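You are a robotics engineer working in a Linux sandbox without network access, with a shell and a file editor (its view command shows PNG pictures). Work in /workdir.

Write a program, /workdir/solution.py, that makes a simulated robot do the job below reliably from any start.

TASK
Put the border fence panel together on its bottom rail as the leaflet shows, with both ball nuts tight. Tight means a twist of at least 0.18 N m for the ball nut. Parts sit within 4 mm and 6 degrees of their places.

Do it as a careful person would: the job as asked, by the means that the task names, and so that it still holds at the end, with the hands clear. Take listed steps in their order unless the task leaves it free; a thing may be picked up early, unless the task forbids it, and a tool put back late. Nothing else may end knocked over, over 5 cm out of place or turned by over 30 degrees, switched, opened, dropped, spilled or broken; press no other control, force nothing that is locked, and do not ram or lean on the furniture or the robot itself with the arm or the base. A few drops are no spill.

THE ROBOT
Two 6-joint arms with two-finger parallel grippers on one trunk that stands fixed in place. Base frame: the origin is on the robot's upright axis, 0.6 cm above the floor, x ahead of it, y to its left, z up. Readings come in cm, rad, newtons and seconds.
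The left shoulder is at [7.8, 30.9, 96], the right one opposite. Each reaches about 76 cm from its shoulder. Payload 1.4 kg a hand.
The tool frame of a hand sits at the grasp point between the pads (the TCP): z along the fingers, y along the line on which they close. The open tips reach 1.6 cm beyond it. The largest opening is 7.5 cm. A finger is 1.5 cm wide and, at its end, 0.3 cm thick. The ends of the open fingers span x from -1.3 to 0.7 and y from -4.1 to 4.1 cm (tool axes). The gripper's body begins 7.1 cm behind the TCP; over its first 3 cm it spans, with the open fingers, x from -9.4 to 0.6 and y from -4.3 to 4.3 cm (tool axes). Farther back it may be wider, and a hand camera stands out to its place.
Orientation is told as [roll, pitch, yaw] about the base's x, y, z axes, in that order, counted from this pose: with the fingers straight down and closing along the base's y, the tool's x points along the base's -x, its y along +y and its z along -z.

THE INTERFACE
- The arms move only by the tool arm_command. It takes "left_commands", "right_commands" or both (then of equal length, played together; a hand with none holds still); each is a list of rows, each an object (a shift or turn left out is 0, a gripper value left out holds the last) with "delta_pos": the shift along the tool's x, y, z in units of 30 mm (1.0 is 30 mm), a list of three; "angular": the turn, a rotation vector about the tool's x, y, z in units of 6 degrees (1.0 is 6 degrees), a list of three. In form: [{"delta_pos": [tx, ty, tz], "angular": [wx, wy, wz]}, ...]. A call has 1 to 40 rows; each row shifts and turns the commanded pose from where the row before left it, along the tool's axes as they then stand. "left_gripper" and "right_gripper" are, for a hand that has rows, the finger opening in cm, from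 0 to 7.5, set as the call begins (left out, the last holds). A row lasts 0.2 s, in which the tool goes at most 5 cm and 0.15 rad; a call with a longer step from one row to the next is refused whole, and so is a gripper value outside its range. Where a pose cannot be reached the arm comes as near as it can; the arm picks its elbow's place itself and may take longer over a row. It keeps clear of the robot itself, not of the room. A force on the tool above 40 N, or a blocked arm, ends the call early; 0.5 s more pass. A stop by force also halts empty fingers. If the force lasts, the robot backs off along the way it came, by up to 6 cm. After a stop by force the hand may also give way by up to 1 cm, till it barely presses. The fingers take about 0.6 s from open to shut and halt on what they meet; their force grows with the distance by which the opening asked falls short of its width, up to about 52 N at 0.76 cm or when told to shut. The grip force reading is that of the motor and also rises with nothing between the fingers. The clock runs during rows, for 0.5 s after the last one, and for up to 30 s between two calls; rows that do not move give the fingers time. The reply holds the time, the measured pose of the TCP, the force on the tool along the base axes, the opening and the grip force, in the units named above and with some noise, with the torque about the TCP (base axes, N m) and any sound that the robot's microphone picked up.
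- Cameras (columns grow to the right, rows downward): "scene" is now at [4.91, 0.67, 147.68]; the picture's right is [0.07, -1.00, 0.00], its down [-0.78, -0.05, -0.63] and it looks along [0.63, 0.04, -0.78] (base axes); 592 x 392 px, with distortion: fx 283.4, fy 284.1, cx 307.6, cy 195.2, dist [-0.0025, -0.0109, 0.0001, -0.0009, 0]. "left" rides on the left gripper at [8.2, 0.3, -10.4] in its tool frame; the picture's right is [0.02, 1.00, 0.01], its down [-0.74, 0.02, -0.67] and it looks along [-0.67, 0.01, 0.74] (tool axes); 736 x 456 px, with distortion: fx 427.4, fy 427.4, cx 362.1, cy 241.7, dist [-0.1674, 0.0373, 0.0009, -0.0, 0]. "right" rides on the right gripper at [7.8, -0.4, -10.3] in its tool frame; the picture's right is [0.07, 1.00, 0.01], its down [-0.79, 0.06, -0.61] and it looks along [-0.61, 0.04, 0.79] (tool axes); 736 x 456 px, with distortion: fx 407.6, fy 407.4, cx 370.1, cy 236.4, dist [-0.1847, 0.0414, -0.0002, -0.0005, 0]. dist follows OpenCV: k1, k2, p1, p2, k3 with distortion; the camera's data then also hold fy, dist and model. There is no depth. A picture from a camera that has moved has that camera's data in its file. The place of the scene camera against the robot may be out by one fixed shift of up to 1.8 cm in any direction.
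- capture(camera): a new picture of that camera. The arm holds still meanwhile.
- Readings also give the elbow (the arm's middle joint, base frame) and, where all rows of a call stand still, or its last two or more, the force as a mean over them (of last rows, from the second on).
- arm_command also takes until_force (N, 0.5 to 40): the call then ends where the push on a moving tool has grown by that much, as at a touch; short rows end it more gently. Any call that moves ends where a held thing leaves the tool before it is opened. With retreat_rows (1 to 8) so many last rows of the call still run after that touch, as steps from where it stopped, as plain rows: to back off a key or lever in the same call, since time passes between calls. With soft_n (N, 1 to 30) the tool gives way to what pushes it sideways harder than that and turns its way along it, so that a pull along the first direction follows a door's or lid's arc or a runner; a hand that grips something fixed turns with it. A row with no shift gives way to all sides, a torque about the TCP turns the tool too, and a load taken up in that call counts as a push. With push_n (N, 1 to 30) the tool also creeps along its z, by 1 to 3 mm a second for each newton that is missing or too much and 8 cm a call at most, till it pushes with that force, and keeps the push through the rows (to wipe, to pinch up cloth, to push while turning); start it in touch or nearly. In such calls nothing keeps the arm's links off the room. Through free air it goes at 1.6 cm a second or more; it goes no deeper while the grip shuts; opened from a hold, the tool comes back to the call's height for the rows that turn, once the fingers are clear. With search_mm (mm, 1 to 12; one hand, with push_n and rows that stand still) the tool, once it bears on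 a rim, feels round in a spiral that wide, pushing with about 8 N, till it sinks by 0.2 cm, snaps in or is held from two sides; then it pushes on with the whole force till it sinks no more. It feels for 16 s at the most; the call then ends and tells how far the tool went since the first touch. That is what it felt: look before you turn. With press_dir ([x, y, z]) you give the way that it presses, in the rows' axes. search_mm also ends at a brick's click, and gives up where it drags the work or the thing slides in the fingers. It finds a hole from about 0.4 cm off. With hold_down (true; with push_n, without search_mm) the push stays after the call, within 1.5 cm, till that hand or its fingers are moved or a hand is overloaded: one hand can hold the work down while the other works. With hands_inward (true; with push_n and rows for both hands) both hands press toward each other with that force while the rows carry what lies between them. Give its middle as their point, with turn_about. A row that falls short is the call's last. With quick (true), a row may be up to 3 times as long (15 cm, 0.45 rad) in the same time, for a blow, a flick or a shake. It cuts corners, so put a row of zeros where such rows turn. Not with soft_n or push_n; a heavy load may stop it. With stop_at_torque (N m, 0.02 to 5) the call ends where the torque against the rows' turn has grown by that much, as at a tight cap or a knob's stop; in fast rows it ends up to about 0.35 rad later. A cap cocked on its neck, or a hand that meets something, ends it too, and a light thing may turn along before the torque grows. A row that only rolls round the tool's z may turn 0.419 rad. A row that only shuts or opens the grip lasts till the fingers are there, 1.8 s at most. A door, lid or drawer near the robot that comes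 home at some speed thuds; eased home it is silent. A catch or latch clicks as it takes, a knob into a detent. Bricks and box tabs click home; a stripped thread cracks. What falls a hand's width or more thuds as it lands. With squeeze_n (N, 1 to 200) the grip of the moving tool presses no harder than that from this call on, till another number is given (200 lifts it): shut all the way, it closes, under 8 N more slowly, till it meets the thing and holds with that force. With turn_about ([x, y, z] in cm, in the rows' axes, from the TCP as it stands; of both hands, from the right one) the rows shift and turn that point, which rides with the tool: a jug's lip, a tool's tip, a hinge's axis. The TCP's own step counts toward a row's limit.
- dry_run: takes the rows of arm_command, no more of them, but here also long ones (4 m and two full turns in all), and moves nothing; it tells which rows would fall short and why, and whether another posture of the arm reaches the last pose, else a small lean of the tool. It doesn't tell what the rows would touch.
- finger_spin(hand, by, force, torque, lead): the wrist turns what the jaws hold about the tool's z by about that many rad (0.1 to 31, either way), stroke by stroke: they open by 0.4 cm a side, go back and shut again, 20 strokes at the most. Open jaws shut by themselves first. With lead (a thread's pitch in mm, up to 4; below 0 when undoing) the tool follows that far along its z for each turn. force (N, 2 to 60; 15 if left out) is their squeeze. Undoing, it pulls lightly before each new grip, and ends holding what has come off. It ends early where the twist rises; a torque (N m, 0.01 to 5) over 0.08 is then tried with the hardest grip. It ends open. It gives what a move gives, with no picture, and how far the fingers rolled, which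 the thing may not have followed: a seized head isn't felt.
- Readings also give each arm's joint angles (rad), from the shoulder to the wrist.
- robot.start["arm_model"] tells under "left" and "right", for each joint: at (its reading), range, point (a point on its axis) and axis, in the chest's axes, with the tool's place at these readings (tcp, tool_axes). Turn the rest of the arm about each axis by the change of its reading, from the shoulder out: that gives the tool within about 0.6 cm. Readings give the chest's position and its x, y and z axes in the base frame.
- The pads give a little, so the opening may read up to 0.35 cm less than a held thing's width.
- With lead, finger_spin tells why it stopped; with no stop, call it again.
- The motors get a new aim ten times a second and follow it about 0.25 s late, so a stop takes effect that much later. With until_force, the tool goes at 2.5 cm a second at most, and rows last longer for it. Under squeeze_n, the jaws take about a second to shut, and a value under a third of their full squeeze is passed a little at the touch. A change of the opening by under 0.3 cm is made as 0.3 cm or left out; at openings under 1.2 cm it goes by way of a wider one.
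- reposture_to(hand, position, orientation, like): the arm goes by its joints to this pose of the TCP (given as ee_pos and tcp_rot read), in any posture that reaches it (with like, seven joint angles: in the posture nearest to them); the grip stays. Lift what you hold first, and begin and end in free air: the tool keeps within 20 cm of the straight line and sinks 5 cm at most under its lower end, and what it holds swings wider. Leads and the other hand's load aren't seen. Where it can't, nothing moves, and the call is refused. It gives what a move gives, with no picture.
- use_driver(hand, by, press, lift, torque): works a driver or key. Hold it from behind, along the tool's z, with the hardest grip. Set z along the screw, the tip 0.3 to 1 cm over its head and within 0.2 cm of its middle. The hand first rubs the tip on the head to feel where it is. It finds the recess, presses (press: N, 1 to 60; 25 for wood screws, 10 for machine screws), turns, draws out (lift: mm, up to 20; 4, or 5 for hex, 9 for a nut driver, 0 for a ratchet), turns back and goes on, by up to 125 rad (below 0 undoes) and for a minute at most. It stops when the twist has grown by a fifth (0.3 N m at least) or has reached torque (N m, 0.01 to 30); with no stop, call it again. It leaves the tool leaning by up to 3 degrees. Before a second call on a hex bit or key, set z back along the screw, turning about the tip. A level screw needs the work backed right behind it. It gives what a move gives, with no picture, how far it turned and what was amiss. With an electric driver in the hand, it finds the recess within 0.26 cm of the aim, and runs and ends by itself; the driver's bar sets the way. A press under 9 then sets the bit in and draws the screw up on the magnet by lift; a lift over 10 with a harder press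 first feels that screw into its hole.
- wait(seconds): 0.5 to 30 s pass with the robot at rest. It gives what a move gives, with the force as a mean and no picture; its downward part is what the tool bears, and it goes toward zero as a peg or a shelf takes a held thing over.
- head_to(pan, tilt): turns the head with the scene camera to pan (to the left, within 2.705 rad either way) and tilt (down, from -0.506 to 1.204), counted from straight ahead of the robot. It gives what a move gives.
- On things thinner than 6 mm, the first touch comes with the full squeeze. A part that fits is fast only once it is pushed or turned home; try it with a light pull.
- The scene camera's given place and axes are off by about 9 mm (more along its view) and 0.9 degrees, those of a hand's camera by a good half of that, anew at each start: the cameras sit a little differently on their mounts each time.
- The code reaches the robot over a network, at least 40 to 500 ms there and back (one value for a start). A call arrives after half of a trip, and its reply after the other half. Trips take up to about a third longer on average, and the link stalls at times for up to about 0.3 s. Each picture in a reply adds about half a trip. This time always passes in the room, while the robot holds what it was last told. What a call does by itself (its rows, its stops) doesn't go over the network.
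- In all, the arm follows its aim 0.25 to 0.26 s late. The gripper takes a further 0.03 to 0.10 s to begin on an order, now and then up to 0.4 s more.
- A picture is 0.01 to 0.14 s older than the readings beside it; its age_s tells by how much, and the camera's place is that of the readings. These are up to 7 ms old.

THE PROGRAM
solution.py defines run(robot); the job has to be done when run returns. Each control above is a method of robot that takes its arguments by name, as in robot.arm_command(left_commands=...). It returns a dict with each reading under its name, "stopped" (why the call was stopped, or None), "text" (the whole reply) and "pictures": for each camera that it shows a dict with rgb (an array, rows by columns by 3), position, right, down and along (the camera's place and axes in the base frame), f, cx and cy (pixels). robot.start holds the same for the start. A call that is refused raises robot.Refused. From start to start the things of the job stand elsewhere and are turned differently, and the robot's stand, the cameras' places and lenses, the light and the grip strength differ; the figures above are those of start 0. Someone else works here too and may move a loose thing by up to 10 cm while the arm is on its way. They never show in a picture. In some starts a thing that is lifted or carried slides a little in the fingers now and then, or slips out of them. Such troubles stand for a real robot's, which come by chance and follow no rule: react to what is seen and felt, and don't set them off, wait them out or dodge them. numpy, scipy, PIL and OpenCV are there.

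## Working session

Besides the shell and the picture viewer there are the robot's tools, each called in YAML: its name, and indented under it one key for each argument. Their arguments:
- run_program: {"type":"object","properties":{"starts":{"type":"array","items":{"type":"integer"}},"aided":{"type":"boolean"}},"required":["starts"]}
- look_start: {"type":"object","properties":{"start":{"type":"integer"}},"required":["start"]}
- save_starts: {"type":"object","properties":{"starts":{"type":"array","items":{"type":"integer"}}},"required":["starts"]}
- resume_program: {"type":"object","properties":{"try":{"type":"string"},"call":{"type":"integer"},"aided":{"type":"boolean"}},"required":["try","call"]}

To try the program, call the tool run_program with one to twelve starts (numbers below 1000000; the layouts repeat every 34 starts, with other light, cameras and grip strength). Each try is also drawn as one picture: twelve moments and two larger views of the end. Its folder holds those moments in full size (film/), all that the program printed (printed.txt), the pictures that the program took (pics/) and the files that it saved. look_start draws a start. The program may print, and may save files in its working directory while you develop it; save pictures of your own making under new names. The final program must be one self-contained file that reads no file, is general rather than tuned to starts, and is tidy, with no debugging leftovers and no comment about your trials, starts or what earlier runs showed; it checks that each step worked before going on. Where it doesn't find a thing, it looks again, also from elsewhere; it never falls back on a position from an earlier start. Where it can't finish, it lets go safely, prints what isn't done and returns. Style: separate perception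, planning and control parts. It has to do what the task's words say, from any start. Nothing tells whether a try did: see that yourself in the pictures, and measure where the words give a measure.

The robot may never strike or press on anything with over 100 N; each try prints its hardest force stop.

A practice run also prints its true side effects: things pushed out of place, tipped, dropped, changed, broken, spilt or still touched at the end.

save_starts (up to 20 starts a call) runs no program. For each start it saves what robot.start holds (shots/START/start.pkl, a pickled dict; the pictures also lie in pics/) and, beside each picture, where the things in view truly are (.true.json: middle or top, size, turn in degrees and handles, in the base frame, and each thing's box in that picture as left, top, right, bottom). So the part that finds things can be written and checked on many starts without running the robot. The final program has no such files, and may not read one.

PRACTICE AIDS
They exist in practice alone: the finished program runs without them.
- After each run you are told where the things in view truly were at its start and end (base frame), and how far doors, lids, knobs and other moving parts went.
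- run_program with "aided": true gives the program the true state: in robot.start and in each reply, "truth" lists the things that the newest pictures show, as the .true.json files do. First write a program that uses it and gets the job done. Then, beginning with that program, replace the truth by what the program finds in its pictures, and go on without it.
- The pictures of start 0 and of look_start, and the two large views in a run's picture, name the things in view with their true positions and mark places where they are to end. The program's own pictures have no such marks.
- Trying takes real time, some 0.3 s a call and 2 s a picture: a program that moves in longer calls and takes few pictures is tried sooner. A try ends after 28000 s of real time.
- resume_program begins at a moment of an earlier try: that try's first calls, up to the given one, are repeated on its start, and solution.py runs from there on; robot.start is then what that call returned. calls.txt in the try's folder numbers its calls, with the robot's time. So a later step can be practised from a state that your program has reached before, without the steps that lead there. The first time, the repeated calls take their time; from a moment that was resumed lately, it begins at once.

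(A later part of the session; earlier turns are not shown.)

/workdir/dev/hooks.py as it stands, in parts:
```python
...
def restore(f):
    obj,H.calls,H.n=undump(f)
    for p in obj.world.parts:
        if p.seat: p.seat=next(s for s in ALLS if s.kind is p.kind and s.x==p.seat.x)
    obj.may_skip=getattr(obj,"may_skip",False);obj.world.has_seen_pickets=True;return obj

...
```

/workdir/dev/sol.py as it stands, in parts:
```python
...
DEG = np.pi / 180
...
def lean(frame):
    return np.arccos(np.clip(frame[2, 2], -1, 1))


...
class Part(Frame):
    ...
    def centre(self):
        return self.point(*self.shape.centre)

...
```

```bash
cd /workdir/dev; grep -E "MOVE|SETBACK|PUT|PANEL|!!" ../runs/052_start56/log.txt | grep -E "finial|SETB|nut" | cut -c1-190; echo; grep -E "MOVE|SETBACK|PUT|PANEL|!!" ../runs/052_start57/log.txt | grep -E "finial|SETB|nut" | cut -c1-190; cat h2.py
```

```text
[503 949] MOVE ball nut right [ 61.21 -25.74  75.98] cost 7.0 hold [0.35 0.12 2.66] tilt 114 open 5.0 [33.74  1.2  74.65]
[516 978] MOVE ball nut right [ 61.   -25.77  78.89] cost 2.8 hold [0.38 0.07 2.76] tilt 115 open 4.4 [31.15  3.04 74.65]
[527 1011] PUT ball nut None no truth
[528 1011] MOVE ball nut left [31.91  0.93 75.11] cost 1.0 hold [ 0.38 -0.    2.95] tilt 71 open 5.0 -14.0
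[542 1046] MOVE ball nut left [31.87  1.1  78.72] cost 0.2 hold [ 0.16 -0.01  2.87] tilt 68 open 4.4 -14.0
[560 1084] PUT ball nut (-14.0, np.float64(0.53)) true [-13.97  -0.14  20.92] yaw -5 tilt 0 | believed [-14.04  -0.06  20.89] yaw 6.3 lean 0.6
[659 1303] MOVE ball nut right [ 72.   -25.05  75.01] cost 5.5 hold [-0.27 -0.38  3.  ] tilt 62 open 4.3 [ 59.4  -38.29  74.65]
[671 1328] MOVE ball nut right [ 72.42 -24.65  78.23] cost 1.2 hold [-0.14 -0.82  3.4 ] tilt 64 open 4.4 [ 60.18 -37.13  74.65]
[682 1348] PUT ball nut None no truth
[683 1348] MOVE ball nut right [ 59.33 -38.72  74.91] cost 1.6 hold [-0.31 -0.    3.07] tilt 51 open 5.0 14.0
[696 1371] MOVE ball nut right [ 59.08 -38.88  78.29] cost 0.0 hold [-0.35 -0.01  3.15] tilt 52 open 4.4 14.0
[713 1404] PUT ball nut (14.0, np.float64(0.56)) no truth
[874 1694] MOVE bud finial right [ 57.57 -15.79  77.59] cost 2.2 hold [0.32 0.32 1.7 ] tilt 46 open 3.7 -8.4
[885 1710] MOVE bud finial right [ 57.49 -15.77  80.98] cost 0.1 hold [0.28 0.28 1.72] tilt 46 open 4.1 -8.4
[905 1741] PUT bud finial (-8.4, np.float64(0.2)) true [-8.47 -0.08 22.06] yaw 2 tilt 0 | believed [-8.54  0.06 22.07] yaw 0.2 lean 0.2
[906 1741] MOVE bud finial right [63.75 -3.67 77.61] cost 0.0 hold [0.44 0.   1.7 ] tilt 46 open 3.7 8.4
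[919 1764] MOVE bud finial right [63.47 -3.74 80.68] cost 0.0 hold [ 0.45 -0.    1.71] tilt 45 open 3.3 8.4
[935 1784] PUT bud finial (8.4, np.float64(0.11)) true [ 8.34  0.04 22.06] yaw 1 tilt 0 | believed [ 8.33  0.07 22.08] yaw -0.3 lean 0.5
[936 1784] MOVE bud finial left [ 35.92 -12.45  74.65] cost 1.8 hold [-0.69  0.    1.72] tilt 54 open 3.7 -2.8
[949 1814] MOVE bud finial left [ 35.73 -12.15  77.73] cost 1.6 hold [-0.57 -0.02  1.72] tilt 55 open 3.3 -2.8
[961 1836] PUT bud finial (-2.8, np.float64(0.17)) true [-2.75 -0.03 24.05] yaw 1 tilt 0 | believed [-2.82 -0.01 24.05] yaw -0.3 lean 0.3
[1126 2236] SETBACK the bottom rail is not to be seen where it was

[66 213] SETBACK the picket shoe is not to be seen where it was
[435 918] MOVE ball nut right [ 13.22 -52.97  76.01] cost 0.0 hold [ 0.34 -0.15  2.95] tilt 68 open 5.0 -14.0
[446 941] MOVE ball nut right [ 13.21 -52.82  79.52] cost 0.0 hold [ 0.31 -0.13  2.96] tilt 68 open 4.4 -14.0
[521 1108] PUT ball nut (-14.0, np.float64(0.62)) true [-13.96  -0.04  20.95] yaw -24 tilt 0 | believed [-14.02   0.08  21.01] yaw 21.8 lean 0.4
[663 1427] MOVE ball nut right [ 19.61 -40.33  76.36] cost 7.5 hold [-0.53  0.33  2.98] tilt 105 open 4.3 [ 19.01 -52.96  75.98]
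[679 1459] SETBACK the ball nut does not come up
[680 1459] MOVE ball nut right [ 18.84 -40.74  76.35] cost 9.0 hold [-0.43  0.16  2.93] tilt 103 open 4.3 [ 55.6  -51.11  75.03]
[683 1470] SETBACK the ball nut points another way
[684 1470] MOVE ball nut right [ 18.78 -40.58  76.34] cost 8.5 hold [-0.46 -0.11  2.94] tilt 110 open 4.3 [ 52.74 -49.93  75.03]
[693 1491] SETBACK the fingers do not get round the ball nut
[694 1491] MOVE ball nut right [ 18.8  -40.65  76.36] cost 8.1 hold [-0.69 -0.    2.89] tilt 111 open 4.3 [ 13.83 -68.63  75.03]
[705 1513] SETBACK the fingers do not get round the ball nut
[706 1513] MOVE ball nut right [ 18.8  -40.66  76.32] cost 8.2 hold [-0.63 -0.01  3.03] tilt 108 open 4.3 [ 50.3  -51.08  75.03]
[716 1534] SETBACK the fingers do not get round the ball nut
[717 1534] MOVE ball nut right [ 18.81 -40.69  76.3 ] cost 9.1 hold [-0.69 -0.26  2.85] tilt 105 open 4.3 [ 12.98 -71.87  75.03]
[731 1563] MOVE ball nut right [ 19.06 -40.72  78.49] cost 1.9 hold [-0.77 -0.02  2.83] tilt 105 open 4.4 [ 30.12 -49.43  75.97]
[734 1578] SETBACK the right arm was stopped on its way
[735 1579] MOVE ball nut right [ 19.06 -40.72  78.49] cost 7.9 hold [-0.77 -0.02  2.83] tilt 105 open 4.4 [ 55.22 -53.81  75.03]
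[746 1598] PUT ball nut None true [-13.96  -0.04  20.1 ] yaw 24 tilt 0 | believed [35.5  26.85  1.5 ] yaw -24.7 lean 78.9
from sol import *
import sys
j=restore('/workdir/runs/'+sys.argv[1]);w=j.world
seats=ready_steps(w)[0]
for p in w.of_kind(seats[0].kind):
  if p.seat: continue
  pl=MovePlanner(w,p);print(p.kind.name,p.centre,p.certainty,p.setbacks,'lean',lean(p.pose)/DEG,'axis',p.pose[:3,2],[(a.name,len(h.poses),h.drawbacks[0]) for a,h in pl.grasps])
  for s in seats:
    t=s.stations(w);print(s.x,'direct',pl.best_move(pl.grasps,t))
    so,cr=pl.stopovers(0);print(len(so))
    on=pl.grasps_at(t,possible_holds(w,p.kind,so[0].pose)[:1]);print('onward',[(a.name,len(h.poses),h.drawbacks[0],np.unique((np.arccos(-h.poses[:,2,2])/DEG).round())) for a,h in on])
    print('rough',np.isfinite(pl.rough_costs(pl.grasps,so)).sum(),np.isfinite(pl.rough_costs(on,so)).sum())
    print(pl.by_stopover(t))
```

View /workdir/runs/052_start56/film.png

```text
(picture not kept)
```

```bash
cd /workdir/dev && export OMP_NUM_THREADS=1; ls ../runs/052_start56/*.pkl | sed 's#.*/##' | sort -t_ -k2 -n | tr '\n' ' '; cat > p1.py <<'E'
from sol import *
import sys,glob
kind=sys.argv[2]
for f in sorted(glob.glob('/workdir/runs/%s/ck_*.pkl'%sys.argv[1]),key=lambda f:int(f.split('_')[-1][:-4])):
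    n=int(f.split('_')[-1][:-4])
    if len(sys.argv)>3 and not int(sys.argv[3])<=n<=int(sys.argv[4]): continue
    w=restore(f).world
    s=' '.join('%s c%d l%.0f s%.1f;'%(p.centre.round(1),p.certainty,lean(p.pose)/DEG,p.setbacks) for p in w.parts if kind in p.kind.name and not p.seat)
    print(n,s)
E
python3 p1.py 052_start56 finial | awk 'NR%5==1' | cut -c1-200
```

```text
ck_113.pkl ck_126.pkl ck_137.pkl ck_151.pkl ck_162.pkl ck_174.pkl ck_182.pkl ck_194.pkl ck_206.pkl ck_220.pkl ck_257.pkl ck_272.pkl ck_292.pkl ck_305.pkl ck_329.pkl ck_344.pkl ck_371.pkl ck_386.pkl ck_403.pkl ck_415.pkl ck_428.pkl ck_441.pkl ck_451.pkl ck_467.pkl ck_502.pkl ck_516.pkl ck_527.pkl ck_542.pkl ck_560.pkl ck_658.pkl ck_671.pkl ck_682.pkl ck_696.pkl ck_713.pkl ck_873.pkl ck_885.pkl ck_905.pkl ck_919.pkl ck_935.pkl ck_949.pkl ck_961.pkl ck_1016.pkl ck_1118.pkl ck_1141.pkl 113 [63.7 -3.6 77.6] c2 l0 s0.0; [ 57.5 -15.7  77.7] c2 l0 s0.0; [ 35.9 -12.3  74.7] c2 l88 s0.0; [46.4 -1.9 74.6] c0 l87 s0.0;
174 [63.7 -3.6 77.6] c2 l0 s0.0; [ 57.5 -15.7  77.6] c2 l0 s0.0; [ 35.9 -12.3  74.7] c2 l88 s0.0; [46.8 -1.7 74.7] c0 l88 s0.0;
257 [63.7 -3.6 77.6] c2 l0 s0.0; [ 57.5 -15.7  77.6] c2 l0 s0.0; [ 35.9 -12.4  74.6] c2 l88 s0.0;
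344 [63.7 -3.6 77.6] c2 l0 s0.0; [ 57.5 -15.7  77.6] c2 l0 s0.0; [ 35.9 -12.4  74.6] c2 l88 s0.0; [47.7 -4.  76.4] c1 l14 s0.0;
428 [63.7 -3.6 77.6] c2 l0 s0.0; [ 57.5 -15.7  77.6] c2 l0 s0.0; [ 35.9 -12.4  74.6] c2 l88 s0.0; [46.1 -2.6 76.4] c1 l6 s0.0;
516 [63.7 -3.6 77.6] c2 l0 s0.0; [ 57.5 -15.7  77.6] c2 l0 s0.0; [ 35.9 -12.4  74.6] c2 l88 s0.0;
671 [63.7 -3.6 77.6] c2 l0 s0.0; [ 57.6 -15.7  77.6] c2 l0 s0.0; [ 35.9 -12.4  74.6] c2 l88 s0.0; [ 70.4 -39.   74.6] c0 l89 s0.0;
885 [63.8 -3.7 77.6] c2 l0 s0.0; [ 57.5 -15.8  81. ] c2 l1 s0.0; [ 35.9 -12.4  74.6] c2 l88 s0.0;
961 [45.8 -2.8 76.6] c1 l9 s0.0;
```

```bash
cd /workdir/dev && cat src/30_belief.py | sed -n 1,600p
```

```text
# =============================================================================
# Perception: one Kalman filter over the arms, the cameras and the parts
# =============================================================================

JITTER = 0.0015
FOOT_SPREAD = (2.5, 2.0, 1.5, 0.006, 0.01, 0.005)
LARGEST_ELBOW_ERROR = 0.15
USUAL_BENCH_HEIGHT = 74.0
SUSPECT, SEEN, SURE = 0, 1, 2
NEW_SIDE = np.cos(14 * DEG)
NECK_SWINGS = [turn(Z, yaw) @ turn(Y, tilt) @ turn(Z, -yaw) for tilt in np.linspace(0, np.pi, 8)
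               for yaw in np.linspace(0, 2 * np.pi, 1 + int(13 * np.sin(tilt)), endpoint=False)]


def fit_floor(seen, shape):
    """The covariance that is left in even the best fit, largest along the line of sight."""
    sight = np.r_[shape.centre - inverse(seen)[:3, 3], np.zeros(4)]
    yaw = 0.0015 + 0.005 * norm(sight) / shape.extent[0] ** 2
    floor = np.diag(np.square([0.012] * 3 + [0.0015, 0.0015, yaw, 0.002])) + 0.005 ** 2 * np.outer(sight, sight)
    return floor * (30 if shape.is_motley else 1)


class Frame:
    """An uncertain pose, in the world or riding on another frame."""

    def __init__(self, world, local, spread, parent=None):
        self.world, self.local, self.parent = world, local, parent
        self.slot = world.allot(self, spread)

    @property
    def pose(self):
        return self.local if self.parent is None else self.parent.pose @ self.local

    def sensitivity(self):
        """This frame's twist for a unit error of each unknown of the filter."""
        if self.parent is None:
            rows = np.zeros((6, len(self.world.covariance)))
        else:
            rows = adjoint(inverse(self.local)) @ self.parent.sensitivity()
        rows[:, self.slot] += np.eye(6)
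        return rows

    def correct(self, change):
        self.local = self.local @ from_twist(change)

    def loosen(self, spread, about=None):
        """Admits an unseen move, given as spreads in the axes of the world pose 'about'."""
        carry = np.eye(6) if about is None else adjoint(inverse(self.pose) @ about)
        self.world.covariance[self.slot, self.slot] += (carry * np.square(spread)) @ carry.T

    def ride_on(self, parent):
        place, rows = self.pose, self.sensitivity()
        self.parent, self.local = parent, place
        if parent is not None:
            self.local = inverse(parent.pose) @ place
            rows -= adjoint(inverse(self.local)) @ parent.sensitivity()
        change = np.eye(len(self.world.covariance))
        change[self.slot] = rows
        self.world.covariance = change @ self.world.covariance @ change.T


class Part(Frame):
    """A thing on the bench. It has a seat once it is fitted.

    A loose part is only a suspect till a hand has seen it, and is sure once seen from a second side.
    The haunts of a held part are the poses that it came from and is bound for.
    """
    is_tight, clamped_at = False, 0.0

    def __init__(self, world, kind, place, parent):
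        super().__init__(world, inverse(parent.pose) @ place, np.zeros(6), parent)
        self.kind, self.shape, self.seat, self.setbacks, self.haunts = kind, kind.shape, None, 0, []
        self.certainty, self.first_bearing = SURE if kind in FIXTURES else SUSPECT, None
        world.parts.append(self)

    def correct(self, change):
        """A nut's turn about its own axis cannot be seen, and is left as it is."""
        super().correct(np.r_[change[:5], 0] if self.kind is NUT else change)

    def note_sighting(self, camera):
        bearing = unit(camera.pose[:3, 3] - self.centre)
        if self.certainty == SUSPECT:
            self.certainty, self.first_bearing = SEEN, bearing
        elif self.certainty == SEEN and self.world.missing(self.kind) and bearing @ self.first_bearing < NEW_SIDE:
            self.certainty = SURE
            self.world.has_seen_pickets |= not self.world.missing(PLAIN, TWISTED)

    @property
    def size(self):
        return self.world.size_of(self.kind)

    @property
    def centre(self):
        return self.point(*self.shape.centre)

    @property
    def is_held(self):
        return isinstance(self.parent, Arm)

    @property
    def is_loose(self):
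        return self.kind in LOOSE_KINDS and not (self.seat or self.is_held)

    @property
    def is_locked(self):
        """Whether it is kept in its seat by a part fitted later, or by its own thread."""
        keepers = {SHOE: (PLAIN, TWISTED), TOP_RAIL: (NUT,), **dict.fromkeys(BARS, (TOP_RAIL,))}.get(self.kind, ())
        seats = [other.seat for other in self.world.of_kind(*keepers) if other.seat and self.seat]
        return self.is_tight or any(self.kind is not SHOE or seat.x == self.seat.x for seat in seats)

    def upset(self, far):
        """Admits that it may have slid in the fingers, or been pushed along the bench, by about so far.
        A small part may also turn in the fingers, or lean on the edge of a board."""
        is_small = self.kind in SMALL_KINDS
        if self.is_held:
            self.loosen(far * np.array([0.6, 0.03, 0.6, 0.03, 0.2, 0.03]), self.parent.pose)
            self.loosen([0, 0, 0, 0, 0, 0.25 * far * is_small])
        else:
            tipping = 0.25 * far * (is_small and self.is_loose and abs(self.world.inside_boards(self.centre)) < 2.5)
            turning = min(2 * far / self.shape.extent[0], 0.3 if self.kind in FIXTURES else 0.5)
            self.loosen([far, far, 0.01 + tipping, 0.001 + tipping, 0.001 + tipping, turning], shift(*self.centre))

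    def come_to_rest(self, place):
        """It has sunk to the height and the lean of this pose, and tipped on from there, about where it was."""
        middle = shift(*self.centre)
        offset = to_twist(inverse(middle) @ self.pose @ inverse(place) @ middle)
        resting = self.kind.settled(middle @ from_twist(offset * (1, 1, 0, 0, 0, 1)) @ inverse(middle) @ place, self.size)
        self.local = inverse(self.parent.pose) @ resting
        self.upset(0.3 * abs(offset[Z]) + abs(lean(resting) - lean(place)))

    def point(self, x=0.0, y=0.0, z=0.0):
        return apply(self.pose, self.size * np.array([x, y, z]))

    def shape_with(self, riders):
        if not riders:
            return self.shape
        whole = Shape(self.shape.is_motley)
        for part in (self, *riders):
            place = inverse(self.pose) @ part.pose
            whole.add(part.shape, pose(place[:3, :3], place[:3, 3] / self.size))
        return whole.finish()


class Arm:
    """Where an arm truly is, given its readings and its estimated errors.

    Each joint is off by a constant, by sag under gravity, by flex under the motor's effort,
    by backlash, by more near full stretch, and by a little jitter that is new at each move.
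    The foot seems shifted by so much that fingers pointing down are about where they are read.
    """

    def __init__(self, world, name, reply, shot):
        self.world, self.name = world, name
        self.nominal_foot = shift(6, 30 * SIDES[name], 96)
        self.foot = Frame(world, self.nominal_foot @ turn(Y, -0.015), FOOT_SPREAD)
        self.errors = np.array([[0] * 6, [0, 0, 0, 0.006, 0.006, 0], [-0.06] * 6, [-0.002] * 6, [0] * 6, [0] * 6], float)
        self.slot = world.allot(self, np.ravel([
            [0.01, 0.01, 0.012, 0.065, 0.03, 0.045], [0, 0.001, 0.002, 0.006, 0.008, 0.008],
            [0.06] * 6, [0.002] * 6, [0.03] * 6, [JITTER] * 6]))
        usual = shift(42, 25 * SIDES[name], 85) @ FINGERS_DOWN
        self.joints = self.command = solve_joints(inverse(self.nominal_foot) @ usual)
        world.constrain(self.sensitivity()[:3], apply(inverse(self.pose), usual[:3, 3]), [0.4, 0.4, 0.2])
        self.command, self.lens = None, Picture(shot)
        self.read(reply)
        mount = inverse(self.nominal_foot @ forward(self.joints)) @ self.lens.told_pose
        self.camera = Frame(world, mount, [0.45, 0.45, 0.55, 0.005, 0.005, 0.005], self)

    def read(self, reply):
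        axes = Rotation.from_euler("xyz", reply[f"{self.name}_tcp_rot"]).as_matrix()
        tool = inverse(self.nominal_foot) @ pose(axes, reply[f"{self.name}_ee_pos"]) @ FINGERS_DOWN
        side, raw = SIDES[self.name], reply[f"{self.name}_joint angles"]
        joints = np.array([-side * raw[0], raw[1], raw[3] - QUARTER, raw[4], side * (raw[5] - QUARTER), -side * raw[6]])
        links, weights = link_frames(joints), np.repeat([0.05, 0.5], 3)
        twists = joint_twists(links, links[6]) * weights[:, None]
        miss = to_twist(inverse(links[6]) @ tool) * weights
        joints += np.linalg.solve(twists.T @ twists + np.eye(6), twists.T @ miss).clip(-0.002, 0.002)
        if self.command is None:
            self.command = joints
        else:
            self._renew_jitter(np.abs(joints - self.joints))
        self.joints = joints
        self.opening = reply[f"{self.name}_finger_gap"]
        self.force = np.array(reply.get(f"{self.name}_mean force", reply[f"{self.name}_ft_force"]))
        self.moment = np.array(reply[f"{self.name}_moment"])

    def _renew_jitter(self, travel):
        kept = np.exp(-np.maximum(travel - 0.001, 0) / 0.08)
        slot = np.arange(self.slot.stop - 6, self.slot.stop)
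        covariance = self.world.covariance
        covariance[slot, :] *= kept[:, None]
        covariance[:, slot] *= kept
        covariance[slot, slot] += (1 - kept ** 2) * JITTER ** 2
        self.errors[-1] *= kept

    def _stretch(self, joints):
        """The share of the foot's seeming shift that is lost, since a nearly straight elbow cannot account for it."""
        half_bend = (joints[..., 2] - STRAIGHT_ELBOW) / 2
        x, y, z = (self.foot.pose - self.nominal_foot)[:3, 3]
        bearing, slant = joints[..., 0], joints[..., 1] + half_bend
        outward = (x * np.cos(bearing) + y * np.sin(bearing)) * np.sin(slant) + z * np.cos(slant)
        utmost = np.maximum(half_bend - np.copysign(LARGEST_ELBOW_ERROR / 2, outward), 0)
        possible = FULL_SPAN * np.abs(np.cos(utmost) - np.cos(half_bend))
        return np.maximum(1 - possible / (np.abs(outward) + 1e-6), 0)

    def _stand(self, joints):
        lost = np.multiply.outer((self.nominal_foot - self.foot.pose)[:2, 3], self._stretch(joints))
        return shift(*lost) @ self.foot.pose

    def _error_terms(self, joints, effort):
        sag, ones = gravity_torques(joints), np.ones_like(joints)
        backlash = np.tanh(effort / 0.004 - sag / 0.05)
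        return np.stack([ones, sag, effort * ones, backlash, self._stretch(joints)[..., None] * ones, ones], axis=-2)

    def deviation(self, joints, effort=0.0):
        return (self._error_terms(joints, effort) * self.errors).sum(axis=-2)

    def links(self, joints, effort=0.0):
        true = joints + self.deviation(joints, effort)
        return self._stand(true)[..., None, :, :] @ link_frames(true)

    @property
    def effort(self):
        return np.clip(self.command - self.joints, -0.08, 0.08)

    @property
    def pose(self):
        return self.links(self.joints, self.effort)[6]

    @property
    def load(self):
        return next((part for part in self.world.parts if part.parent is self), None)

    def solve(self, tool):
        """The joint readings at which the tool truly has this pose."""
        true = solve_joints(inverse(self.foot.pose) @ tool)
        far = self._stretch(true) > 0
        for _ in range(5 * far.any()):
            true[far] = solve_joints(inverse(self._stand(true[far])) @ tool[far])
        return true - self.deviation(true)

    def joint_room(self, joints):
        """Distance to the stretched elbow or to the nearest limit, which holds for the read and the true angles."""
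        offsets = self.errors[0]
        room = np.minimum(joints + offsets.clip(max=0) - JOINT_LOW, JOINT_HIGH - joints - offsets.clip(min=0))
        return np.nan_to_num(np.minimum(room.min(axis=-1), (joints[..., 2] + 1.2) / 3), nan=-1.0)

    def upset(self, far):
        """Admits that the hand may be off by about so far in this posture."""
        slot = np.arange(self.slot.stop - 6, self.slot.stop)
        self.world.covariance[slot, slot] += (0.008 * far) ** 2

    def sensitivity(self):
        links = self.links(self.joints, self.effort)
        rows = adjoint(inverse(links[6]) @ self.foot.pose) @ self.foot.sensitivity()
        twists = joint_twists(links, links[6])
        rows[:, self.slot] = np.hstack([twists * term for term in self._error_terms(self.joints, self.effort)])
        return rows

    def correct(self, change):
        self.errors += change.reshape(self.errors.shape)

    def spheres(self, joints, opening, cargo=None):
        """Centres and radii of spheres that cover the arm, and a cargo given in tool axes."""
        hand = hand_spheres(opening, self.camera.local)
        if cargo is not None:
            hand = np.r_[hand, cargo]
        links = self.links(joints)
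        frames = links[..., LINK_SPHERES[:, 0].astype(int), :3, :]
        on_links = np.einsum("...kij,kj->...ki", frames[..., :3], LINK_SPHERES[:, 1:4]) + frames[..., 3]
        on_hand = hand[:, :3] @ np.swapaxes(links[..., 6, :3, :3], -1, -2) + links[..., 6, None, :3, 3]
        return np.concatenate([on_links, on_hand], axis=-2), np.r_[LINK_SPHERES[:, 4], hand[:, 3]]


class KitSize:
    """The factor by which all parts differ from their nominal size."""

    def __init__(self, world):
        self.value = 1.0
        self.slot = world.allot(self, [0.04])

    def correct(self, change):
        self.value *= np.exp(change[0])


class World:
    """All that is known about where things are, with one joint covariance."""
    has_seen_pickets = False

    def __init__(self):
        self.covariance = np.zeros((0, 0))
        self.members, self.parts, self.hunches, self.cloth = [], [], [], np.zeros((0, 3))
        self.arms, self.head, self.rail, self.front, self.clue = {}, None, None, None, None
        self.kit = KitSize(self)
        self.table = Frame(self, shift(z=USUAL_BENCH_HEIGHT), [0, 0, 1.5, 0.002, 0.002, 0])

    @property
    def size(self):
        return self.kit.value

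    @property
    def bench(self):
        return self.table.pose[2, 3]

    def size_of(self, kind):
        return 1.0 if kind is LEAFLET else self.size

    def allot(self, member, spread):
        start = len(self.covariance)
        self.covariance = np.pad(self.covariance, (0, len(spread)))
        self.covariance[start:, start:] = np.diag(np.square(spread))
        self.members.append(member)
        return slice(start, start + len(spread))

    def forget(self, part):
        self.parts.remove(part)
        self.members.remove(part)
        self.covariance = np.delete(np.delete(self.covariance, part.slot, 0), part.slot, 1)
        for member in self.members:
            if member.slot.start > part.slot.start:
                member.slot = slice(member.slot.start - 6, member.slot.stop - 6)

    @property
    def load(self):
        return next((part for part in self.parts if part.is_held), None)

    def other(self, arm):
        return next(each for each in self.arms.values() if each is not arm)
< truncated lines 330-349 >
... inside the edge of a board or of a foot of the bottom rail; negative off these."""
        depth = np.full(np.shape(points)[:-1], -99.0)
        for board in self.of_kind(RACK, BOARD, BOTTOM_RAIL):
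            local, boxes = apply(inverse(board.pose), points)[..., :2], board.shape.boxes[..., :2] * self.size
            for low, high in boxes[1:] if board.kind is BOTTOM_RAIL else boxes[:1]:
                depth = np.maximum(depth, np.minimum(high - local, local - low).min(axis=-1))
        return depth

    def cloth_boxes(self, spared=()):
        """Boxes, in the table's axes, that cover the cloths except round these parts."""
        spots = self.cloth
        for part in spared:
            spots = spots[norm(spots - part.centre) > 9]
        for x in np.unique(spots[:, X]):
            ys = np.sort(spots[spots[:, X] == x, Y])
            for run in np.split(ys, np.flatnonzero(np.diff(ys) > 3) + 1):
                yield np.r_[x - 1.2, run[0] - 0.5, 0], np.r_[x + 1.2, run[-1] + 0.5, 6]

    def off_chocks(self, points):
        """How far the points lie from that half of the board on which the top rail's chocks stand."""
        board = self.of_kind(BOARD)[0]
        along, back, _ = np.moveaxis((points - board.centre) @ board.pose[:3, :3], -1, 0)
        side = np.sign((self.rail.centre - board.centre) @ board.pose[:3, 0])
        return np.maximum(np.abs(along * side - 7) - 3, np.abs(back) - 10)

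    def inside_bench(self, points):
        """How far the points lie inside that part of the bench on which the kit is laid out."""
        along, back, _ = np.moveaxis(apply(inverse(self.front), points), -1, 0)
        return np.minimum(68 - np.abs(along), np.minimum(back, 66 - back))

    def support(self, points):
        """Height of the bench, or of a board on it, under the points."""
        return self.bench + BOARD_THICKNESS * self.size * (self.inside_boards(points) > 0)

    def on_rail(self, x, z):
        return self.rail.pose @ shift(x * self.size, 0, z * self.size)

    def is_on_panel(self, point):
        along, across, height = apply(inverse(self.rail.pose), point) / self.size
        return abs(along) < 17 and abs(across) < 3 and height > RAIL_TOP

    def absorb(self, rows, information, pull):
        """Kalman update by evidence, in information form, on rows @ error."""
        cross = self.covariance @ rows.T
        gain = cross @ np.linalg.inv(np.eye(len(rows)) + information @ rows @ cross)
        self.covariance -= gain @ information @ cross.T
        self.covariance = (self.covariance + self.covariance.T) / 2
        change = gain @ pull
        for member in self.members:
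            member.correct(change[member.slot])

    def constrain(self, rows, misses, spreads):
        weights = np.diag(1 / np.square(spreads))
        self.absorb(np.atleast_2d(rows), weights, weights @ misses)

    @staticmethod
    def relative_rows(frame, reference):
        """The twist of a frame against a reference frame, for each unknown of the filter."""
        return frame.sensitivity() - adjoint(inverse(frame.pose) @ reference.pose) @ reference.sensitivity()

    def doubt(self, frame, reference, point):
        """Covariance, in world axes, of a point riding on a frame, against a reference frame."""
        rows = (adjoint(shift(*-point) @ frame.pose) @ self.relative_rows(frame, reference))[:3]
        return rows @ self.covariance @ rows.T

    def seize(self, arm, part):
        """The fingers have shut on a part, which now rides on the tool."""
        part.haunts, part.seat = [part.pose], None
        part.ride_on(arm)
        self.clamp(arm, part)

    def clamp(self, arm, part):
        """A held part is midway between the fingers and, unless their gap shows that they hold it over its corners,
        square to them."""
        part.clamped_at = arm.opening
        part.loosen([0.05, 0.3, 0.05, 0.04, 0.015, 0.04], arm.pose)
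        along, _, height = apply(inverse(part.local), (0, 0, 0.8))
        middle = (along * (part.kind is TOP_RAIL), 0, BALL_HEIGHT * self.size if part.kind is NUT else height)
        is_round = part.kind is NUT or (part.kind is FINIAL and height > 3)
        flat_axes = [] if is_round else [Z]
        if not is_round and (arm.opening < part.kind.width * self.size + 0.02 or part.kind is TOP_RAIL):
            flat_axes.append(np.abs(part.local[1, :2]).argmin())
            if part.kind is not TOP_RAIL:
                part.correct([0, 0, 0, 0, 0, wrap(np.arctan2(part.local[1, 1], part.local[1, 0]), QUARTER)])
        else:
            part.loosen([0, 0, 0, 0, 0, 0.12])
        middle, axes = apply(part.local, middle), part.local[:3, flat_axes].T
        rows = adjoint(shift(*-middle) @ part.local) @ self.relative_rows(part, arm)
        self.constrain(np.r_[rows[[Y]], np.cross(axes, (0, 1, 0)) @ rows[3:]],
                       -np.r_[middle[Y], axes[:, Y]], [0.03] + [0.015] * len(axes))

    def lose(self, part):
        """The part is no longer where it was; it is to be looked for near there, and at its haunts on the panel."""
        self.clue = part.centre
        places = part.haunts if part.is_held else [part.pose]
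        self.hunches += [(part.kind, place) for place in places if self.is_on_panel(apply(place, part.shape.centre))]
        self.forget(part)

    def screen(self, eye, owner, ignore=()):
        """What may block the view from the pose 'eye' of a camera on the arm 'owner'."""
        to_eye = inverse(eye)
        solids = [(to_eye @ part.pose, part.shape.slabs[int(part.kind is RACK):] * part.size, 0.06)
                  for part in self.parts if part not in ignore and part.kind is not BOARD]
        solids.append((to_eye, ROBOT_BODY.slabs[:1], 0.0))
        spheres = [np.zeros((0, 4))]
        for arm in self.arms.values():
            hand = inverse(arm.camera.local) if arm is owner else to_eye @ arm.pose
            if arm not in ignore:
                solids.append((hand, hand_shape(arm.opening).slabs, 0.1 if arm is owner else 0.3))
            if arm is not owner:
                centres, radii = arm.spheres(arm.joints, arm.opening)
                spheres.append(np.c_[apply(to_eye, centres), radii + 0.3][radii > 0.78])
        return Screen(solids, np.vstack(spheres))

    def in_view(self, lens, eye, owner, points, ignore=()):
        seen = apply(inverse(eye), points)
        return lens.shows(seen) & ~self.screen(eye, owner, ignore).hides(seen)

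    def has_close_view(self, arm, point, ignore=()):
        eye = arm.camera.pose
        return norm(point - eye[:3, 3]) < 33 and self.in_view(arm.lens, eye, arm, point[None], ignore)[0]

    def share_in_view(self, lens, eye, owner, part, ignore=()):
        """How much of a part a camera sees. A bar cannot be told without its top."""
        shape = part.shape
        points = apply(part.pose, np.r_[shape.core, [UP * (shape.extent[2] + 0.5)]] * part.size)
        shown = self.in_view(lens, eye, owner, points, [part, *ignore])
        return shown[:-1].mean() * (shown[-1] or part.kind not in BARS)

    def match(self, picture, camera, thing, riders=()):
        """Fits an arm's fingers, or a part in one piece with these riders, to a picture. Changes nothing."""
        is_part = isinstance(thing, Part)
        rows = np.r_[self.relative_rows(thing, camera), np.zeros((1, len(self.covariance)))]
        rows[6, self.kit.slot] = is_part
        shape, size = (thing.shape_with(riders), thing.size) if is_part else (hand_shape(thing.opening), 1.0)
        seen = inverse(camera.pose) @ thing.pose
        floor = fit_floor(seen, shape)
        screen = self.screen(camera.pose, camera.parent, [thing, *riders] + self.suspects * (camera is not self.head))
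        fit = OutlineFitter(picture, shape, seen, size, rows @ self.covariance @ rows.T + floor, screen).fit()
        if fit:
            fit.rows, fit.floor = rows, floor
        return fit

    def accept(self, fit):
        soften = np.linalg.inv(np.eye(7) + fit.information @ fit.floor)
        self.absorb(fit.rows, soften @ fit.information, soften @ fit.pull)

    def has_strayed(self, part, fit):
        """Whether a fit has settled on a neighbour of the part."""
        centre = apply(part.pose @ from_twist(fit.change), part.shape.centre * part.size)
        others = [other for other in self.parts if other is not part and other.certainty == SURE]
        return any(norm(other.centre - centre) < 1.6 for other in others)

    def measure(self, picture, camera, thing, merit=0.55, upset=0.0):
        """Updates the filter by a sighting of enough merit, trying also if the thing was upset by so far.

        Gives the fit, or None if the thing is out of view. Once the bottom rail is seen, the camera's place is not doubted.
        """
        fit, kept = self.match(picture, camera, thing), self.covariance.copy()
        arms = set(self.arms.values()) & ({thing.parent} ^ {camera.parent}) if fit and upset else set()
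        for share, gain in ((0.25, 0.06), (1, 0.12)) if fit and upset else ():
            is_kept_still = thing.parent in arms or thing.is_locked
            if fit.merit < (0.7 if is_kept_still or thing.kind in FIXTURES else 0.85):
                thing.upset(share * upset * (0.2 if is_kept_still else 1))
                for arm in arms:
                    arm.upset(share * upset * (arm is not camera.parent or not picture.shows_rail))
                moved = self.match(picture, camera, thing)
                is_better = moved and moved.shown > 0.6 * fit.shown and moved.merit > max(0.62, fit.merit + gain)
                if is_better and not self.has_strayed(thing, moved):
                    fit, kept = moved, self.covariance.copy()
        self.covariance = kept
        if arms and thing.kind in BARS and thing.parent in arms and fit.merit < 0.66:
            fit = self.match_swung(picture, camera, thing, max(0.66, fit.merit + 0.12)) or fit
        if fit and thing in self.of_kind(NUT) and not thing.seat and (upset or thing.certainty < SURE):
            fit = self.match_neck(picture, camera, thing, fit, merit)
        if fit and fit.merit >= merit:
            self.accept(fit)
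            picture.shows_rail |= thing is self.rail and fit.merit > 0.72 and fit.shown > 0.3
        return fit

    def match_swung(self, picture, camera, bar, merit):
        """Looks for a bar that has slid far in the fingers or swung about the pads, and leaves it where it fits so well."""
        usual, kept, best = bar.local, (bar.local, self.covariance.copy()), None
        spare = bar.shape.extent[2] * self.size - apply(inverse(usual), (0, 0, FINGERTIP))[Z]
        bar.upset(0.4)
        bar.loosen([0, 0, 0.5, 0, 0, 0])
        bar.parent.upset(0.25)
        for slide, swing in itertools.product(np.arange(-1.5, spare + 0.5, 1.5)[:5], np.arange(-3, 4) * 0.16):
            bar.local = shift(z=1) @ turn(Y, swing) @ shift(z=-1) @ usual @ shift(z=-slide)
            fit, oddness = self.match(picture, camera, bar), 0.1 * abs(swing) + 0.005 * abs(slide)
            if fit and fit.shown > 0.3 and fit.merit - oddness > merit:
                merit, best, kept = fit.merit - oddness, fit, (bar.local, self.covariance)
        bar.local, self.covariance = kept
        return best

    def match_neck(self, picture, camera, nut, best, merit):
        """A nut's ball fits fairly well wherever its neck points. Leaves it where a fit is clearly better than this one."""
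        ball, sight = shift(z=BALL_HEIGHT * self.size), pose(camera.pose[:3, :3], nut.point(z=BALL_HEIGHT))
        usual, covariance = kept = nut.local, self.covariance
        evidence, margin = best.evidence, (0.06 + 0.02 * nut.setbacks * nut.is_loose) * best.length
        for index, swing in enumerate(NECK_SWINGS):
            if index < 2 and best.merit > 0.9:
                break
            nut.local, self.covariance = usual @ ball @ swing @ inverse(ball), covariance.copy()
            nut.loosen([0.2, 0.2, 0.3 if nut.is_held else 0.8, 0.13, 0.13, 0.13], sight)
            fit, oddness = self.match(picture, camera, nut), margin * (1 if index else 0.5)
            if fit and fit.merit > merit and fit.evidence - oddness > evidence:
                evidence, best, kept = fit.evidence - oddness * bool(index), fit, (nut.local, self.covariance)
        nut.local, self.covariance = kept
        return best

    def follow_panel(self, picture, camera):
        """Notes if the panel has been dragged along the bench, when its outline as a whole fits better a little aside.
        Tells whether it may be where it is now thought to be."""
        riders, kept = [part for part in self.parts if part.seat], self.covariance.copy()
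        fit = any(part.kind in BARS for part in riders) and self.match(picture, camera, self.rail, riders)
        if not fit or fit.length < 400 or fit.merit > 0.42:
            return True
        self.rail.upset(1.0)
        moved = self.match(picture, camera, self.rail, riders)
        if moved and moved.length > 400 and moved.merit > 0.55 and norm(moved.change[:2]) + 14 * abs(moved.change[5]) > 0.4:
            log('PANEL moved %.2f %.2f' % (fit.merit, moved.merit), moved.change)
            moved.floor *= 100
            self.accept(moved)
            return True
        self.covariance = kept
        return False

    def slide_of(self, picture, camera, bar):
        """How far a bar's face runs on, with no edge across it, below where its foot is thought to be."""
        eye, half = apply(inverse(bar.pose), camera.pose[:3, 3]), bar.kind.width / 2
        face, heights = bar.pose @ turn(Z, QUARTER * round(np.arctan2(eye[Y], eye[X]) / QUARTER)), np.arange(1, -4, -0.05)
        points = apply(face, shift(half, half * np.array([[-0.4], [0], [0.4]]), heights)[..., :3, 3] * bar.size)
        shown = self.in_view(picture, camera.pose, camera.parent, points.reshape(-1, 3), [bar]).reshape(3, -1).all(axis=0)
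        pixels = picture.project(apply(inverse(camera.pose), points))
        light = np.log(picture.sample(pixels) + 15)
        span = int(np.clip(3.3 / norm(np.diff(pixels[1], axis=0)).mean(), 2, 16))
        is_end = (np.median(np.abs(light[:, span:] - light[:, :-span]).mean(axis=2), axis=0) > 0.08) | ~shown[span:]
        return 0.25 - heights[is_end.argmax() + span // 2]

    def tie(self, part, camera, fit):
        """Notes no more of a sighting than the part's heading, and that it lies on that line of sight."""
        eye, axes = camera.pose[:3, 3], part.pose[:3, :3]
        sight = apply(part.pose @ from_twist(fit.change), part.shape.centre * part.size) - eye
        spot = eye + sight * (part.centre - eye)[2] / sight[2]
        place = shift(*spot) @ turn(Z, axes[2] @ fit.change[3:6]) @ shift(*-part.centre) @ part.pose
        part.local = inverse(part.parent.pose) @ place
        across = np.linalg.svd((sight @ axes)[None])[2][1:]
        self.constrain(across @ self.relative_rows(part, camera)[:3], [0, 0], [0.4, 0.4])
```

```bash
cd /workdir/dev && export OMP_NUM_THREADS=1; cat sh2.py m3.py k3.py; sed -n 1,95p hooks.py | cut -c1-260; cat src/65_eyes.py
```

```text
# sh2.py cols width run:idx ... (raw pictures; idx+o for overlay)
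import sys,cv2,glob,numpy as np
from sol import *
cols,wd=int(sys.argv[1]),int(sys.argv[2]);ims=[]
for a in sys.argv[3:]:
    r,i=a.split(':');o=i.endswith('o');i=int(i.strip('o'))
    if o: im=cv2.imread(glob.glob('/workdir/runs/%s/p%03d_*'%(r,i))[0])
    else: im=cv2.imdecode(undump('/workdir/runs/%s/raw/%03d.pkl'%(r,i))['png'],1)[...,::-1]
    im=cv2.resize(np.ascontiguousarray(im),(wd,wd*456//736),interpolation=cv2.INTER_AREA);im=(255*(im/255)**.75).astype(np.uint8);cv2.putText(im,a,(3,14),0,.45,(0,255,255),1);ims.append(im)
while len(ims)%cols: ims.append(ims[0]*0)
cv2.imwrite('/workdir/tmp/a.png',np.vstack([np.hstack(ims[i:i+cols]) for i in range(0,len(ims),cols)]))
# replay single pictures through Eyes: m3.py run kindword n..
from k3 import *
class D: 
    def rest(s,a): pass
def replay(run,n,w=None,want=None):
    w0,a,pic,r=load(run,n);w=w0;w.has_seen_pickets=True
    e=Eyes(None,w,D());e.capture=lambda name:pic;e.follow_fixtures=lambda s:False
    if a: seen=e.look(a,*(want(w) if want else []))
    else: seen=e.overview()
    return w,r,seen
if __name__=='__main__':
  for n in map(int,sys.argv[3:]):
    t=time.time();w,r,seen=replay(sys.argv[1],n,want=(lambda w:[p for p in w.parts if sys.argv[2][:-1] in p.kind.name and not p.seat and p.certainty]) if sys.argv[2][-1]=='!' else None);k=sys.argv[2].rstrip('!')
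    print(n,r['cam'],'%.1fs'%(time.time()-t),[(p.centre.round(1).tolist(),int(lean(p.pose)/DEG),int(wrap(heading(p.pose),p.kind.period)/DEG),p.certainty,H.labels.get(p,(0,0))[1]) for p in w.parts if k in p.kind.name and not p.seat],[(t['centre'],t['tilt'],t['yaw']) for t in r['truth'] if k in t['name'] and t['tilt']>2])
from sol import *
import sys
def load(run,n):
    H.labels={};r=undump('/workdir/runs/%s/raw/%03d.pkl'%(run,n));w=r['world'];return w,w.arms.get(r['cam']),Picture(dict(r['meta'],rgb=cv2.imdecode(r['png'],1))),r
# dev hooks: logging, overlays, checkpoints. Exec'd inside the solution's namespace.
import pickle,time,os,copy
np.set_printoptions(precision=2,suppress=True,linewidth=200)
exec(open('/workdir/dev/draw.py').read());exec(open('/workdir/dev/lay.py').read())
class H: calls=0;t=0;n=0;truth=[];labels={};world=None;shot=None;verbose=False;t0=time.time();pic=None;cam=None;reply=None
def log(*a):
    if '/runs/' not in os.getcwd(): return print(*a)
    with open('log.txt','a') as f: print('[%d %.0f]'%(H.calls,H.t),*a,file=f)
ALLK={k.name:k for k in list(globals().values()) if isinstance(k,Kind)}
ALLS=[s for st in LEAFLET_STEPS for s in st]
class Pk(pickle.Pickler):
    def persistent_id(s,o):
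        if isinstance(o,Kind): return o.name
        if isinstance(o,Spy): return '@robot'
        if isinstance(o,Seat): return ALLS.index(o)
        if isinstance(o,Picture): return ('@pic',o.meta)
class Upk(pickle.Unpickler):
    def persistent_load(s,i):
        if isinstance(i,int): return ALLS[i]
        if isinstance(i,tuple): m=dict(i[1]);m['rgb']=np.zeros(m['shape'],np.uint8);return Picture(m)
        return getattr(H,'robot',None) if i=='@robot' else ALLK[i]
def dump(o,f):
    with open(f,'wb') as h: Pk(h).dump(o)
def migrate(w):
    if hasattr(w,'clutter'): w.cloth=np.array([(lo[0]+1.2,y,w.bench) for lo,hi in w.clutter for y in np.arange(lo[1]+.5,hi[1],2.5)]).reshape(-1,3);del w.clutter
    for a in w.arms.values():
        if len(a.errors)==5:
            at=a.slot.start+24;C=np.insert(np.insert(w.covariance,[at]*6,0,0),[at]*6,0,1);C[at:at+6,at:at+6]=np.eye(6)*.03**2;w.covariance=C;a.errors=np.insert(a.errors,4,0,0)
            for m in w.members:
                if m.slot.start>a.slot.start: m.slot=slice(m.slot.start+6,m.slot.stop+6)
            a.slot=slice(a.slot.start,a.slot.stop+6)
def undump(f):
    o=Upk(open(f,'rb')).load();w=o.get('world') if isinstance(o,dict) else getattr(o[0],'world',None) if isinstance(o,tuple) else None
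    if w: migrate(w)
    return o
_pi=Picture.__init__
def _pinit(s,shot): _pi(s,shot);s.meta={k:v for k,v in shot.items() if k!='rgb'};s.meta['shape']=shot['rgb'].shape
Picture.__init__=_pinit
def flush_overlay():
    if H.pic is not None and H.world is not None:
        im=overlay(H.world,H.pic,H.cam,labels=H.labels,zoom=1 if H.pic.rgb.shape[1]>700 else 2)
        cv2.imwrite('p%03d_%d%s.jpg'%(H.n-1,H.calls,H.name[0]),im,[1,92])
        inn=''
        if H.name!='scene' and H.world.rail and getattr(H,'rel',None) is not None: inn='d%.2f/%.2f'%(norm((inverse(H.world.rail.pose)@H.world.arms[H.name].pose)[:3,3]-H.rel[0]),H.rel[1])
        log('pic',H.n-1,H.name,inn,' '.join('%s%s:%s'%('' if v[0] else '!',k.kind.name.replace('picket ','').replace('bud ','').replace('ball ','').replace('end ','')[:2] if hasattr(k,'kind') else 'hand',v[1]) for k,v in H.labels.items() if k in H.world.member
    H.pic=None;H.labels={}
class Spy:
    def __init__(s,r): s.r=r;s.start=r.start;s.Refused=r.Refused;H.robot=s;H.truth=r.start.get('truth') or []
    def __getattr__(s,name):
        def f(**kw):
            flush_overlay();H.calls+=1
            try: r=getattr(s.r,name)(**kw)
            except s.Refused as e: log('REFUSED',e);raise
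            H.t=r.get('time',H.t);H.reply=r
            if r.get('truth'): H.truth=r['truth']
            if name=='capture':
                sh=r['pictures'][kw['camera']];H.name=kw['camera'];os.makedirs('raw',exist_ok=True);H.rel=None
                if H.name!='scene' and H.world and H.world.rail: a=H.world.arms[H.name];H.rel=(inverse(H.world.rail.pose)@a.pose)[:3,3],np.trace(H.world.doubt(a,H.world.rail,a.pose[:3,3]))**.5
                dump(dict(meta={k:v for k,v in sh.items() if k!='rgb'},png=cv2.imencode('.jpg',sh['rgb'],[1,97,cv2.IMWRITE_JPEG_SAMPLING_FACTOR,cv2.IMWRITE_JPEG_SAMPLING_FACTOR_444])[1],world=H.world,truth=H.truth,cam=kw['camera']),'raw/%03d.pkl'%H.n);H.n+=1
            else:
                extra=[l for l in r['text'].split('head pan')[-1].split('\n')[1:] if l.strip() and not l.strip().startswith(('truth','stops so'))]
                extra+=[l for l in r['text'].split('\n') if 'out of reach' in l]
                if r.get('stopped') or extra: log('!!',name,r.get('stopped'),' | '.join(extra)[:400])
            return r
        return f
_m=World.match
def _match(s,picture,camera,thing,*a,**k):
    f=_m(s,picture,camera,thing,*a,**k);H.pic,H.cam,H.world=picture,camera,s
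    if f: H.labels[thing]=(False,'%.2f/%.0f'%(f.support,f.surprise));f.thing=thing
    return f
World.match=_match
_a=World.accept
def _accept(s,f): _a(s,f);H.labels[f.thing]=(True,'%.2f/%.0f'%(f.support,f.surprise))
World.accept=_accept
_s=Driver.settle
def _settle(s,arm,tool,point,tol,*a,**k):
    c=H.calls;rid=apply(inverse(arm.pose),point);e0=apply(tool,rid)-point;r=_s(s,arm,tool,point,tol,*a,**k)
    log('   settle',H.calls-c,'%.2f'%r,e0,'->',apply(tool,rid)-apply(arm.pose,rid),'F',arm.force);return r
Driver.settle=_settle
_p=Driver.play
def _play(s,arm,*a,**k):
    r=_p(s,arm,*a,**k)
    with open('joints.txt','a') as f: print(H.calls,'%.1f'%H.t,arm.name,arm.load.kind.name.replace(' ','_') if arm.load else '-',arm.opening,*['%.4f'%x for x in np.r_[arm.joints,arm.command-arm.joints,s.trails[arm].ways,arm.force,arm.moment]],file=f)
    return r
Driver.play=_play
def true_of(part):
    c=[t for t in H.truth if t['name']==part.kind.name]
    return min(c,key=lambda t:norm(np.array(t['centre'])-part.centre),default=None)
def rel_truth(part):
    t,r=true_of(part),true_of(part.world.rail)
    if not t or not r: return 'no truth'
    yaw=wrap(r['yaw']*DEG+QUARTER,np.pi)-QUARTER;R=shift(*r['centre'][:2],r['foot_top_z'][0])@turn(Z,yaw);k=r['size'][0]/32
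    return 'true %s yaw %.0f tilt %s | believed %s yaw %.1f lean %.1f'%(apply(inverse(R),t['centre'])/k,wrap(t['yaw']*DEG-yaw,QUARTER)/DEG,t['tilt'],apply(inverse(part.world.rail.pose),part.centre)/part.world.size,wrap(heading(part.pose)-heading(part.world.rai
def checkpoint(obj,tag):
    flush_overlay();dump((obj,H.calls,H.n),'ck_%d.pkl'%H.calls);log('CHECKPOINT',tag,'real %.0fs'%(time.time()-H.t0))


# A nut's ball fits fairly well wherever its neck points.
LEAST_MERITS = {NUT: 0.64, BOTTOM_RAIL: 0.62}


class Eyes:
    """Takes pictures and brings what they show into the world."""

    def __init__(self, robot, world, driver):
        self.robot, self.world, self.driver = robot, world, driver
        self.puzzled_arm = None

    def capture(self, name):
        return Picture(self.robot.capture(camera=name)["pictures"][name])

    def picture_by(self, arm):
        """A picture by a hand at rest, with the panel's place brought up to date."""
        self.driver.rest(arm)
        picture = self.capture(arm.name)
        if not self.world.follow_panel(picture, arm.camera) and self.follow_fixtures(self.capture("scene")):
            self.world.follow_panel(picture, arm.camera)
        return picture

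    def glance(self, arm, *things):
        """Measures these things with a hand's camera, and heeds nothing else."""
        picture = self.picture_by(arm)
        for thing in things:
            self.world.measure(picture, arm.camera, thing, 0.62)

    def look(self, arm, *wanted):
        """Measures the wanted things, and the near ones, with a hand's camera.

        Tells for each whether it was seen, or None if it was out of view.
        """
        world, picture, fits, seen = self.world, self.picture_by(arm), {}, {}
        near = [part for part in world.parts if norm(part.centre - arm.camera.pose[:3, 3]) < CLOSE_VIEW
                and part.certainty and part.kind not in (LEAFLET, BOARD)]
        for thing in dict.fromkeys([world.rail, *wanted, *near]):
            least = LEAST_MERITS.get(thing.kind, 0.5) if thing in wanted else 0.68
            fit = world.measure(picture, arm.camera, thing, least, thing in wanted)
            if thing in world.of_kind(BOTTOM_RAIL, RACK) and fit and fit.merit < 0.6 and fit.shown > 0.3:
                if self.follow_fixtures(self.capture("scene")):
                    fit = world.measure(picture, arm.camera, thing, least)
                if thing is world.rail and fit and fit.merit < 0.45:
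                    self.puzzled_arm = arm
                    raise Setback("the bottom rail is not to be seen where it was")
            fits[thing], seen[thing] = fit, fit and bool(fit.merit >= least)
            if seen[thing] and thing.is_held and thing.kind in BARS:
                self.follow_slide(picture, arm.camera, thing)
        doubtful = []
        for part in near:
            fit = fits[part]
            if fit and part.kind in LOOSE_KINDS and not part.is_held and fit.shown > 0.55:
                if fit.merit > 0.68:
                    part.note_sighting(arm.camera)
                elif part.certainty == SEEN:
                    part.certainty, seen[part] = SUSPECT, False
                elif not seen[part] and part in wanted and part.kind is NUT and part.is_loose:
                    part.certainty, world.clue = SUSPECT, part.centre
                    part.setbacks += 1
                elif not seen[part] and not part.is_locked:
                    doubtful.append(part)
        if doubtful or world.unsure or world.missing(*LOOSE_KINDS):
            finder = Finder(world, picture, arm.camera, [part for part in world.unsure if not seen.get(part)])
            finder.trace_boards(0.8)
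            self.drop_gone(finder, doubtful)
            finder.find_parts()
        return seen

    def follow_slide(self, picture, camera, bar):
        """A bar that has slid down in the fingers still fits along its sides; only its foot tells."""
        slide = self.world.slide_of(picture, camera, bar)
        if slide > 0.45:
            bar.correct([0, 0, -slide, 0, 0, 0])
            bar.loosen([0.1, 0.1, 0.4, 0.005, 0.005, 0.02])
            self.world.measure(picture, camera, bar)

    def drop_gone(self, finder, doubtful):
        for part in doubtful:
            if finder.is_gone(part):
                self.world.lose(part)

    def follow_fixtures(self, scene):
        """Tells whether someone has moved the bottom rail or a board, and notes where to."""
        world, moves = self.world, [0]
        for fixture in world.of_kind(BOTTOM_RAIL, RACK, BOARD):
            fit, before = world.match(scene, world.head, fixture), fixture.centre
            if fit and fit.merit < (0.7 if fixture is world.rail else 0.55 * (fit.shown > 0.6)):
                riders = [part for part in world.parts if part.parent is fixture]
                Finder(world, scene, world.head, [fixture, *riders]).find_again(fixture, riders)
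                moves.append(norm(fixture.centre - before))
        return max(moves) > 0.3

    def overview(self):
        """Looks over the whole bench with the head's camera, for what has been moved or is not yet found."""
        world, scene = self.world, self.capture("scene")
        if world.head is None:
            world.head = Frame(world, scene.told_pose, [1.1, 1.1, 1.3, 0.01, 0.01, 0.01])
        self.follow_fixtures(scene)
        finder = Finder(world, scene, world.head)
        finder.find_fixtures()
        if not world.missing(*FIXTURES):
            fits = {part: world.match(scene, world.head, part) for part in world.parts if part.is_loose and part.certainty}
            self.drop_gone(finder, [part for part, fit in fits.items() if not fit or fit.merit < 0.5])
            finder.find_parts()
        return scene
```

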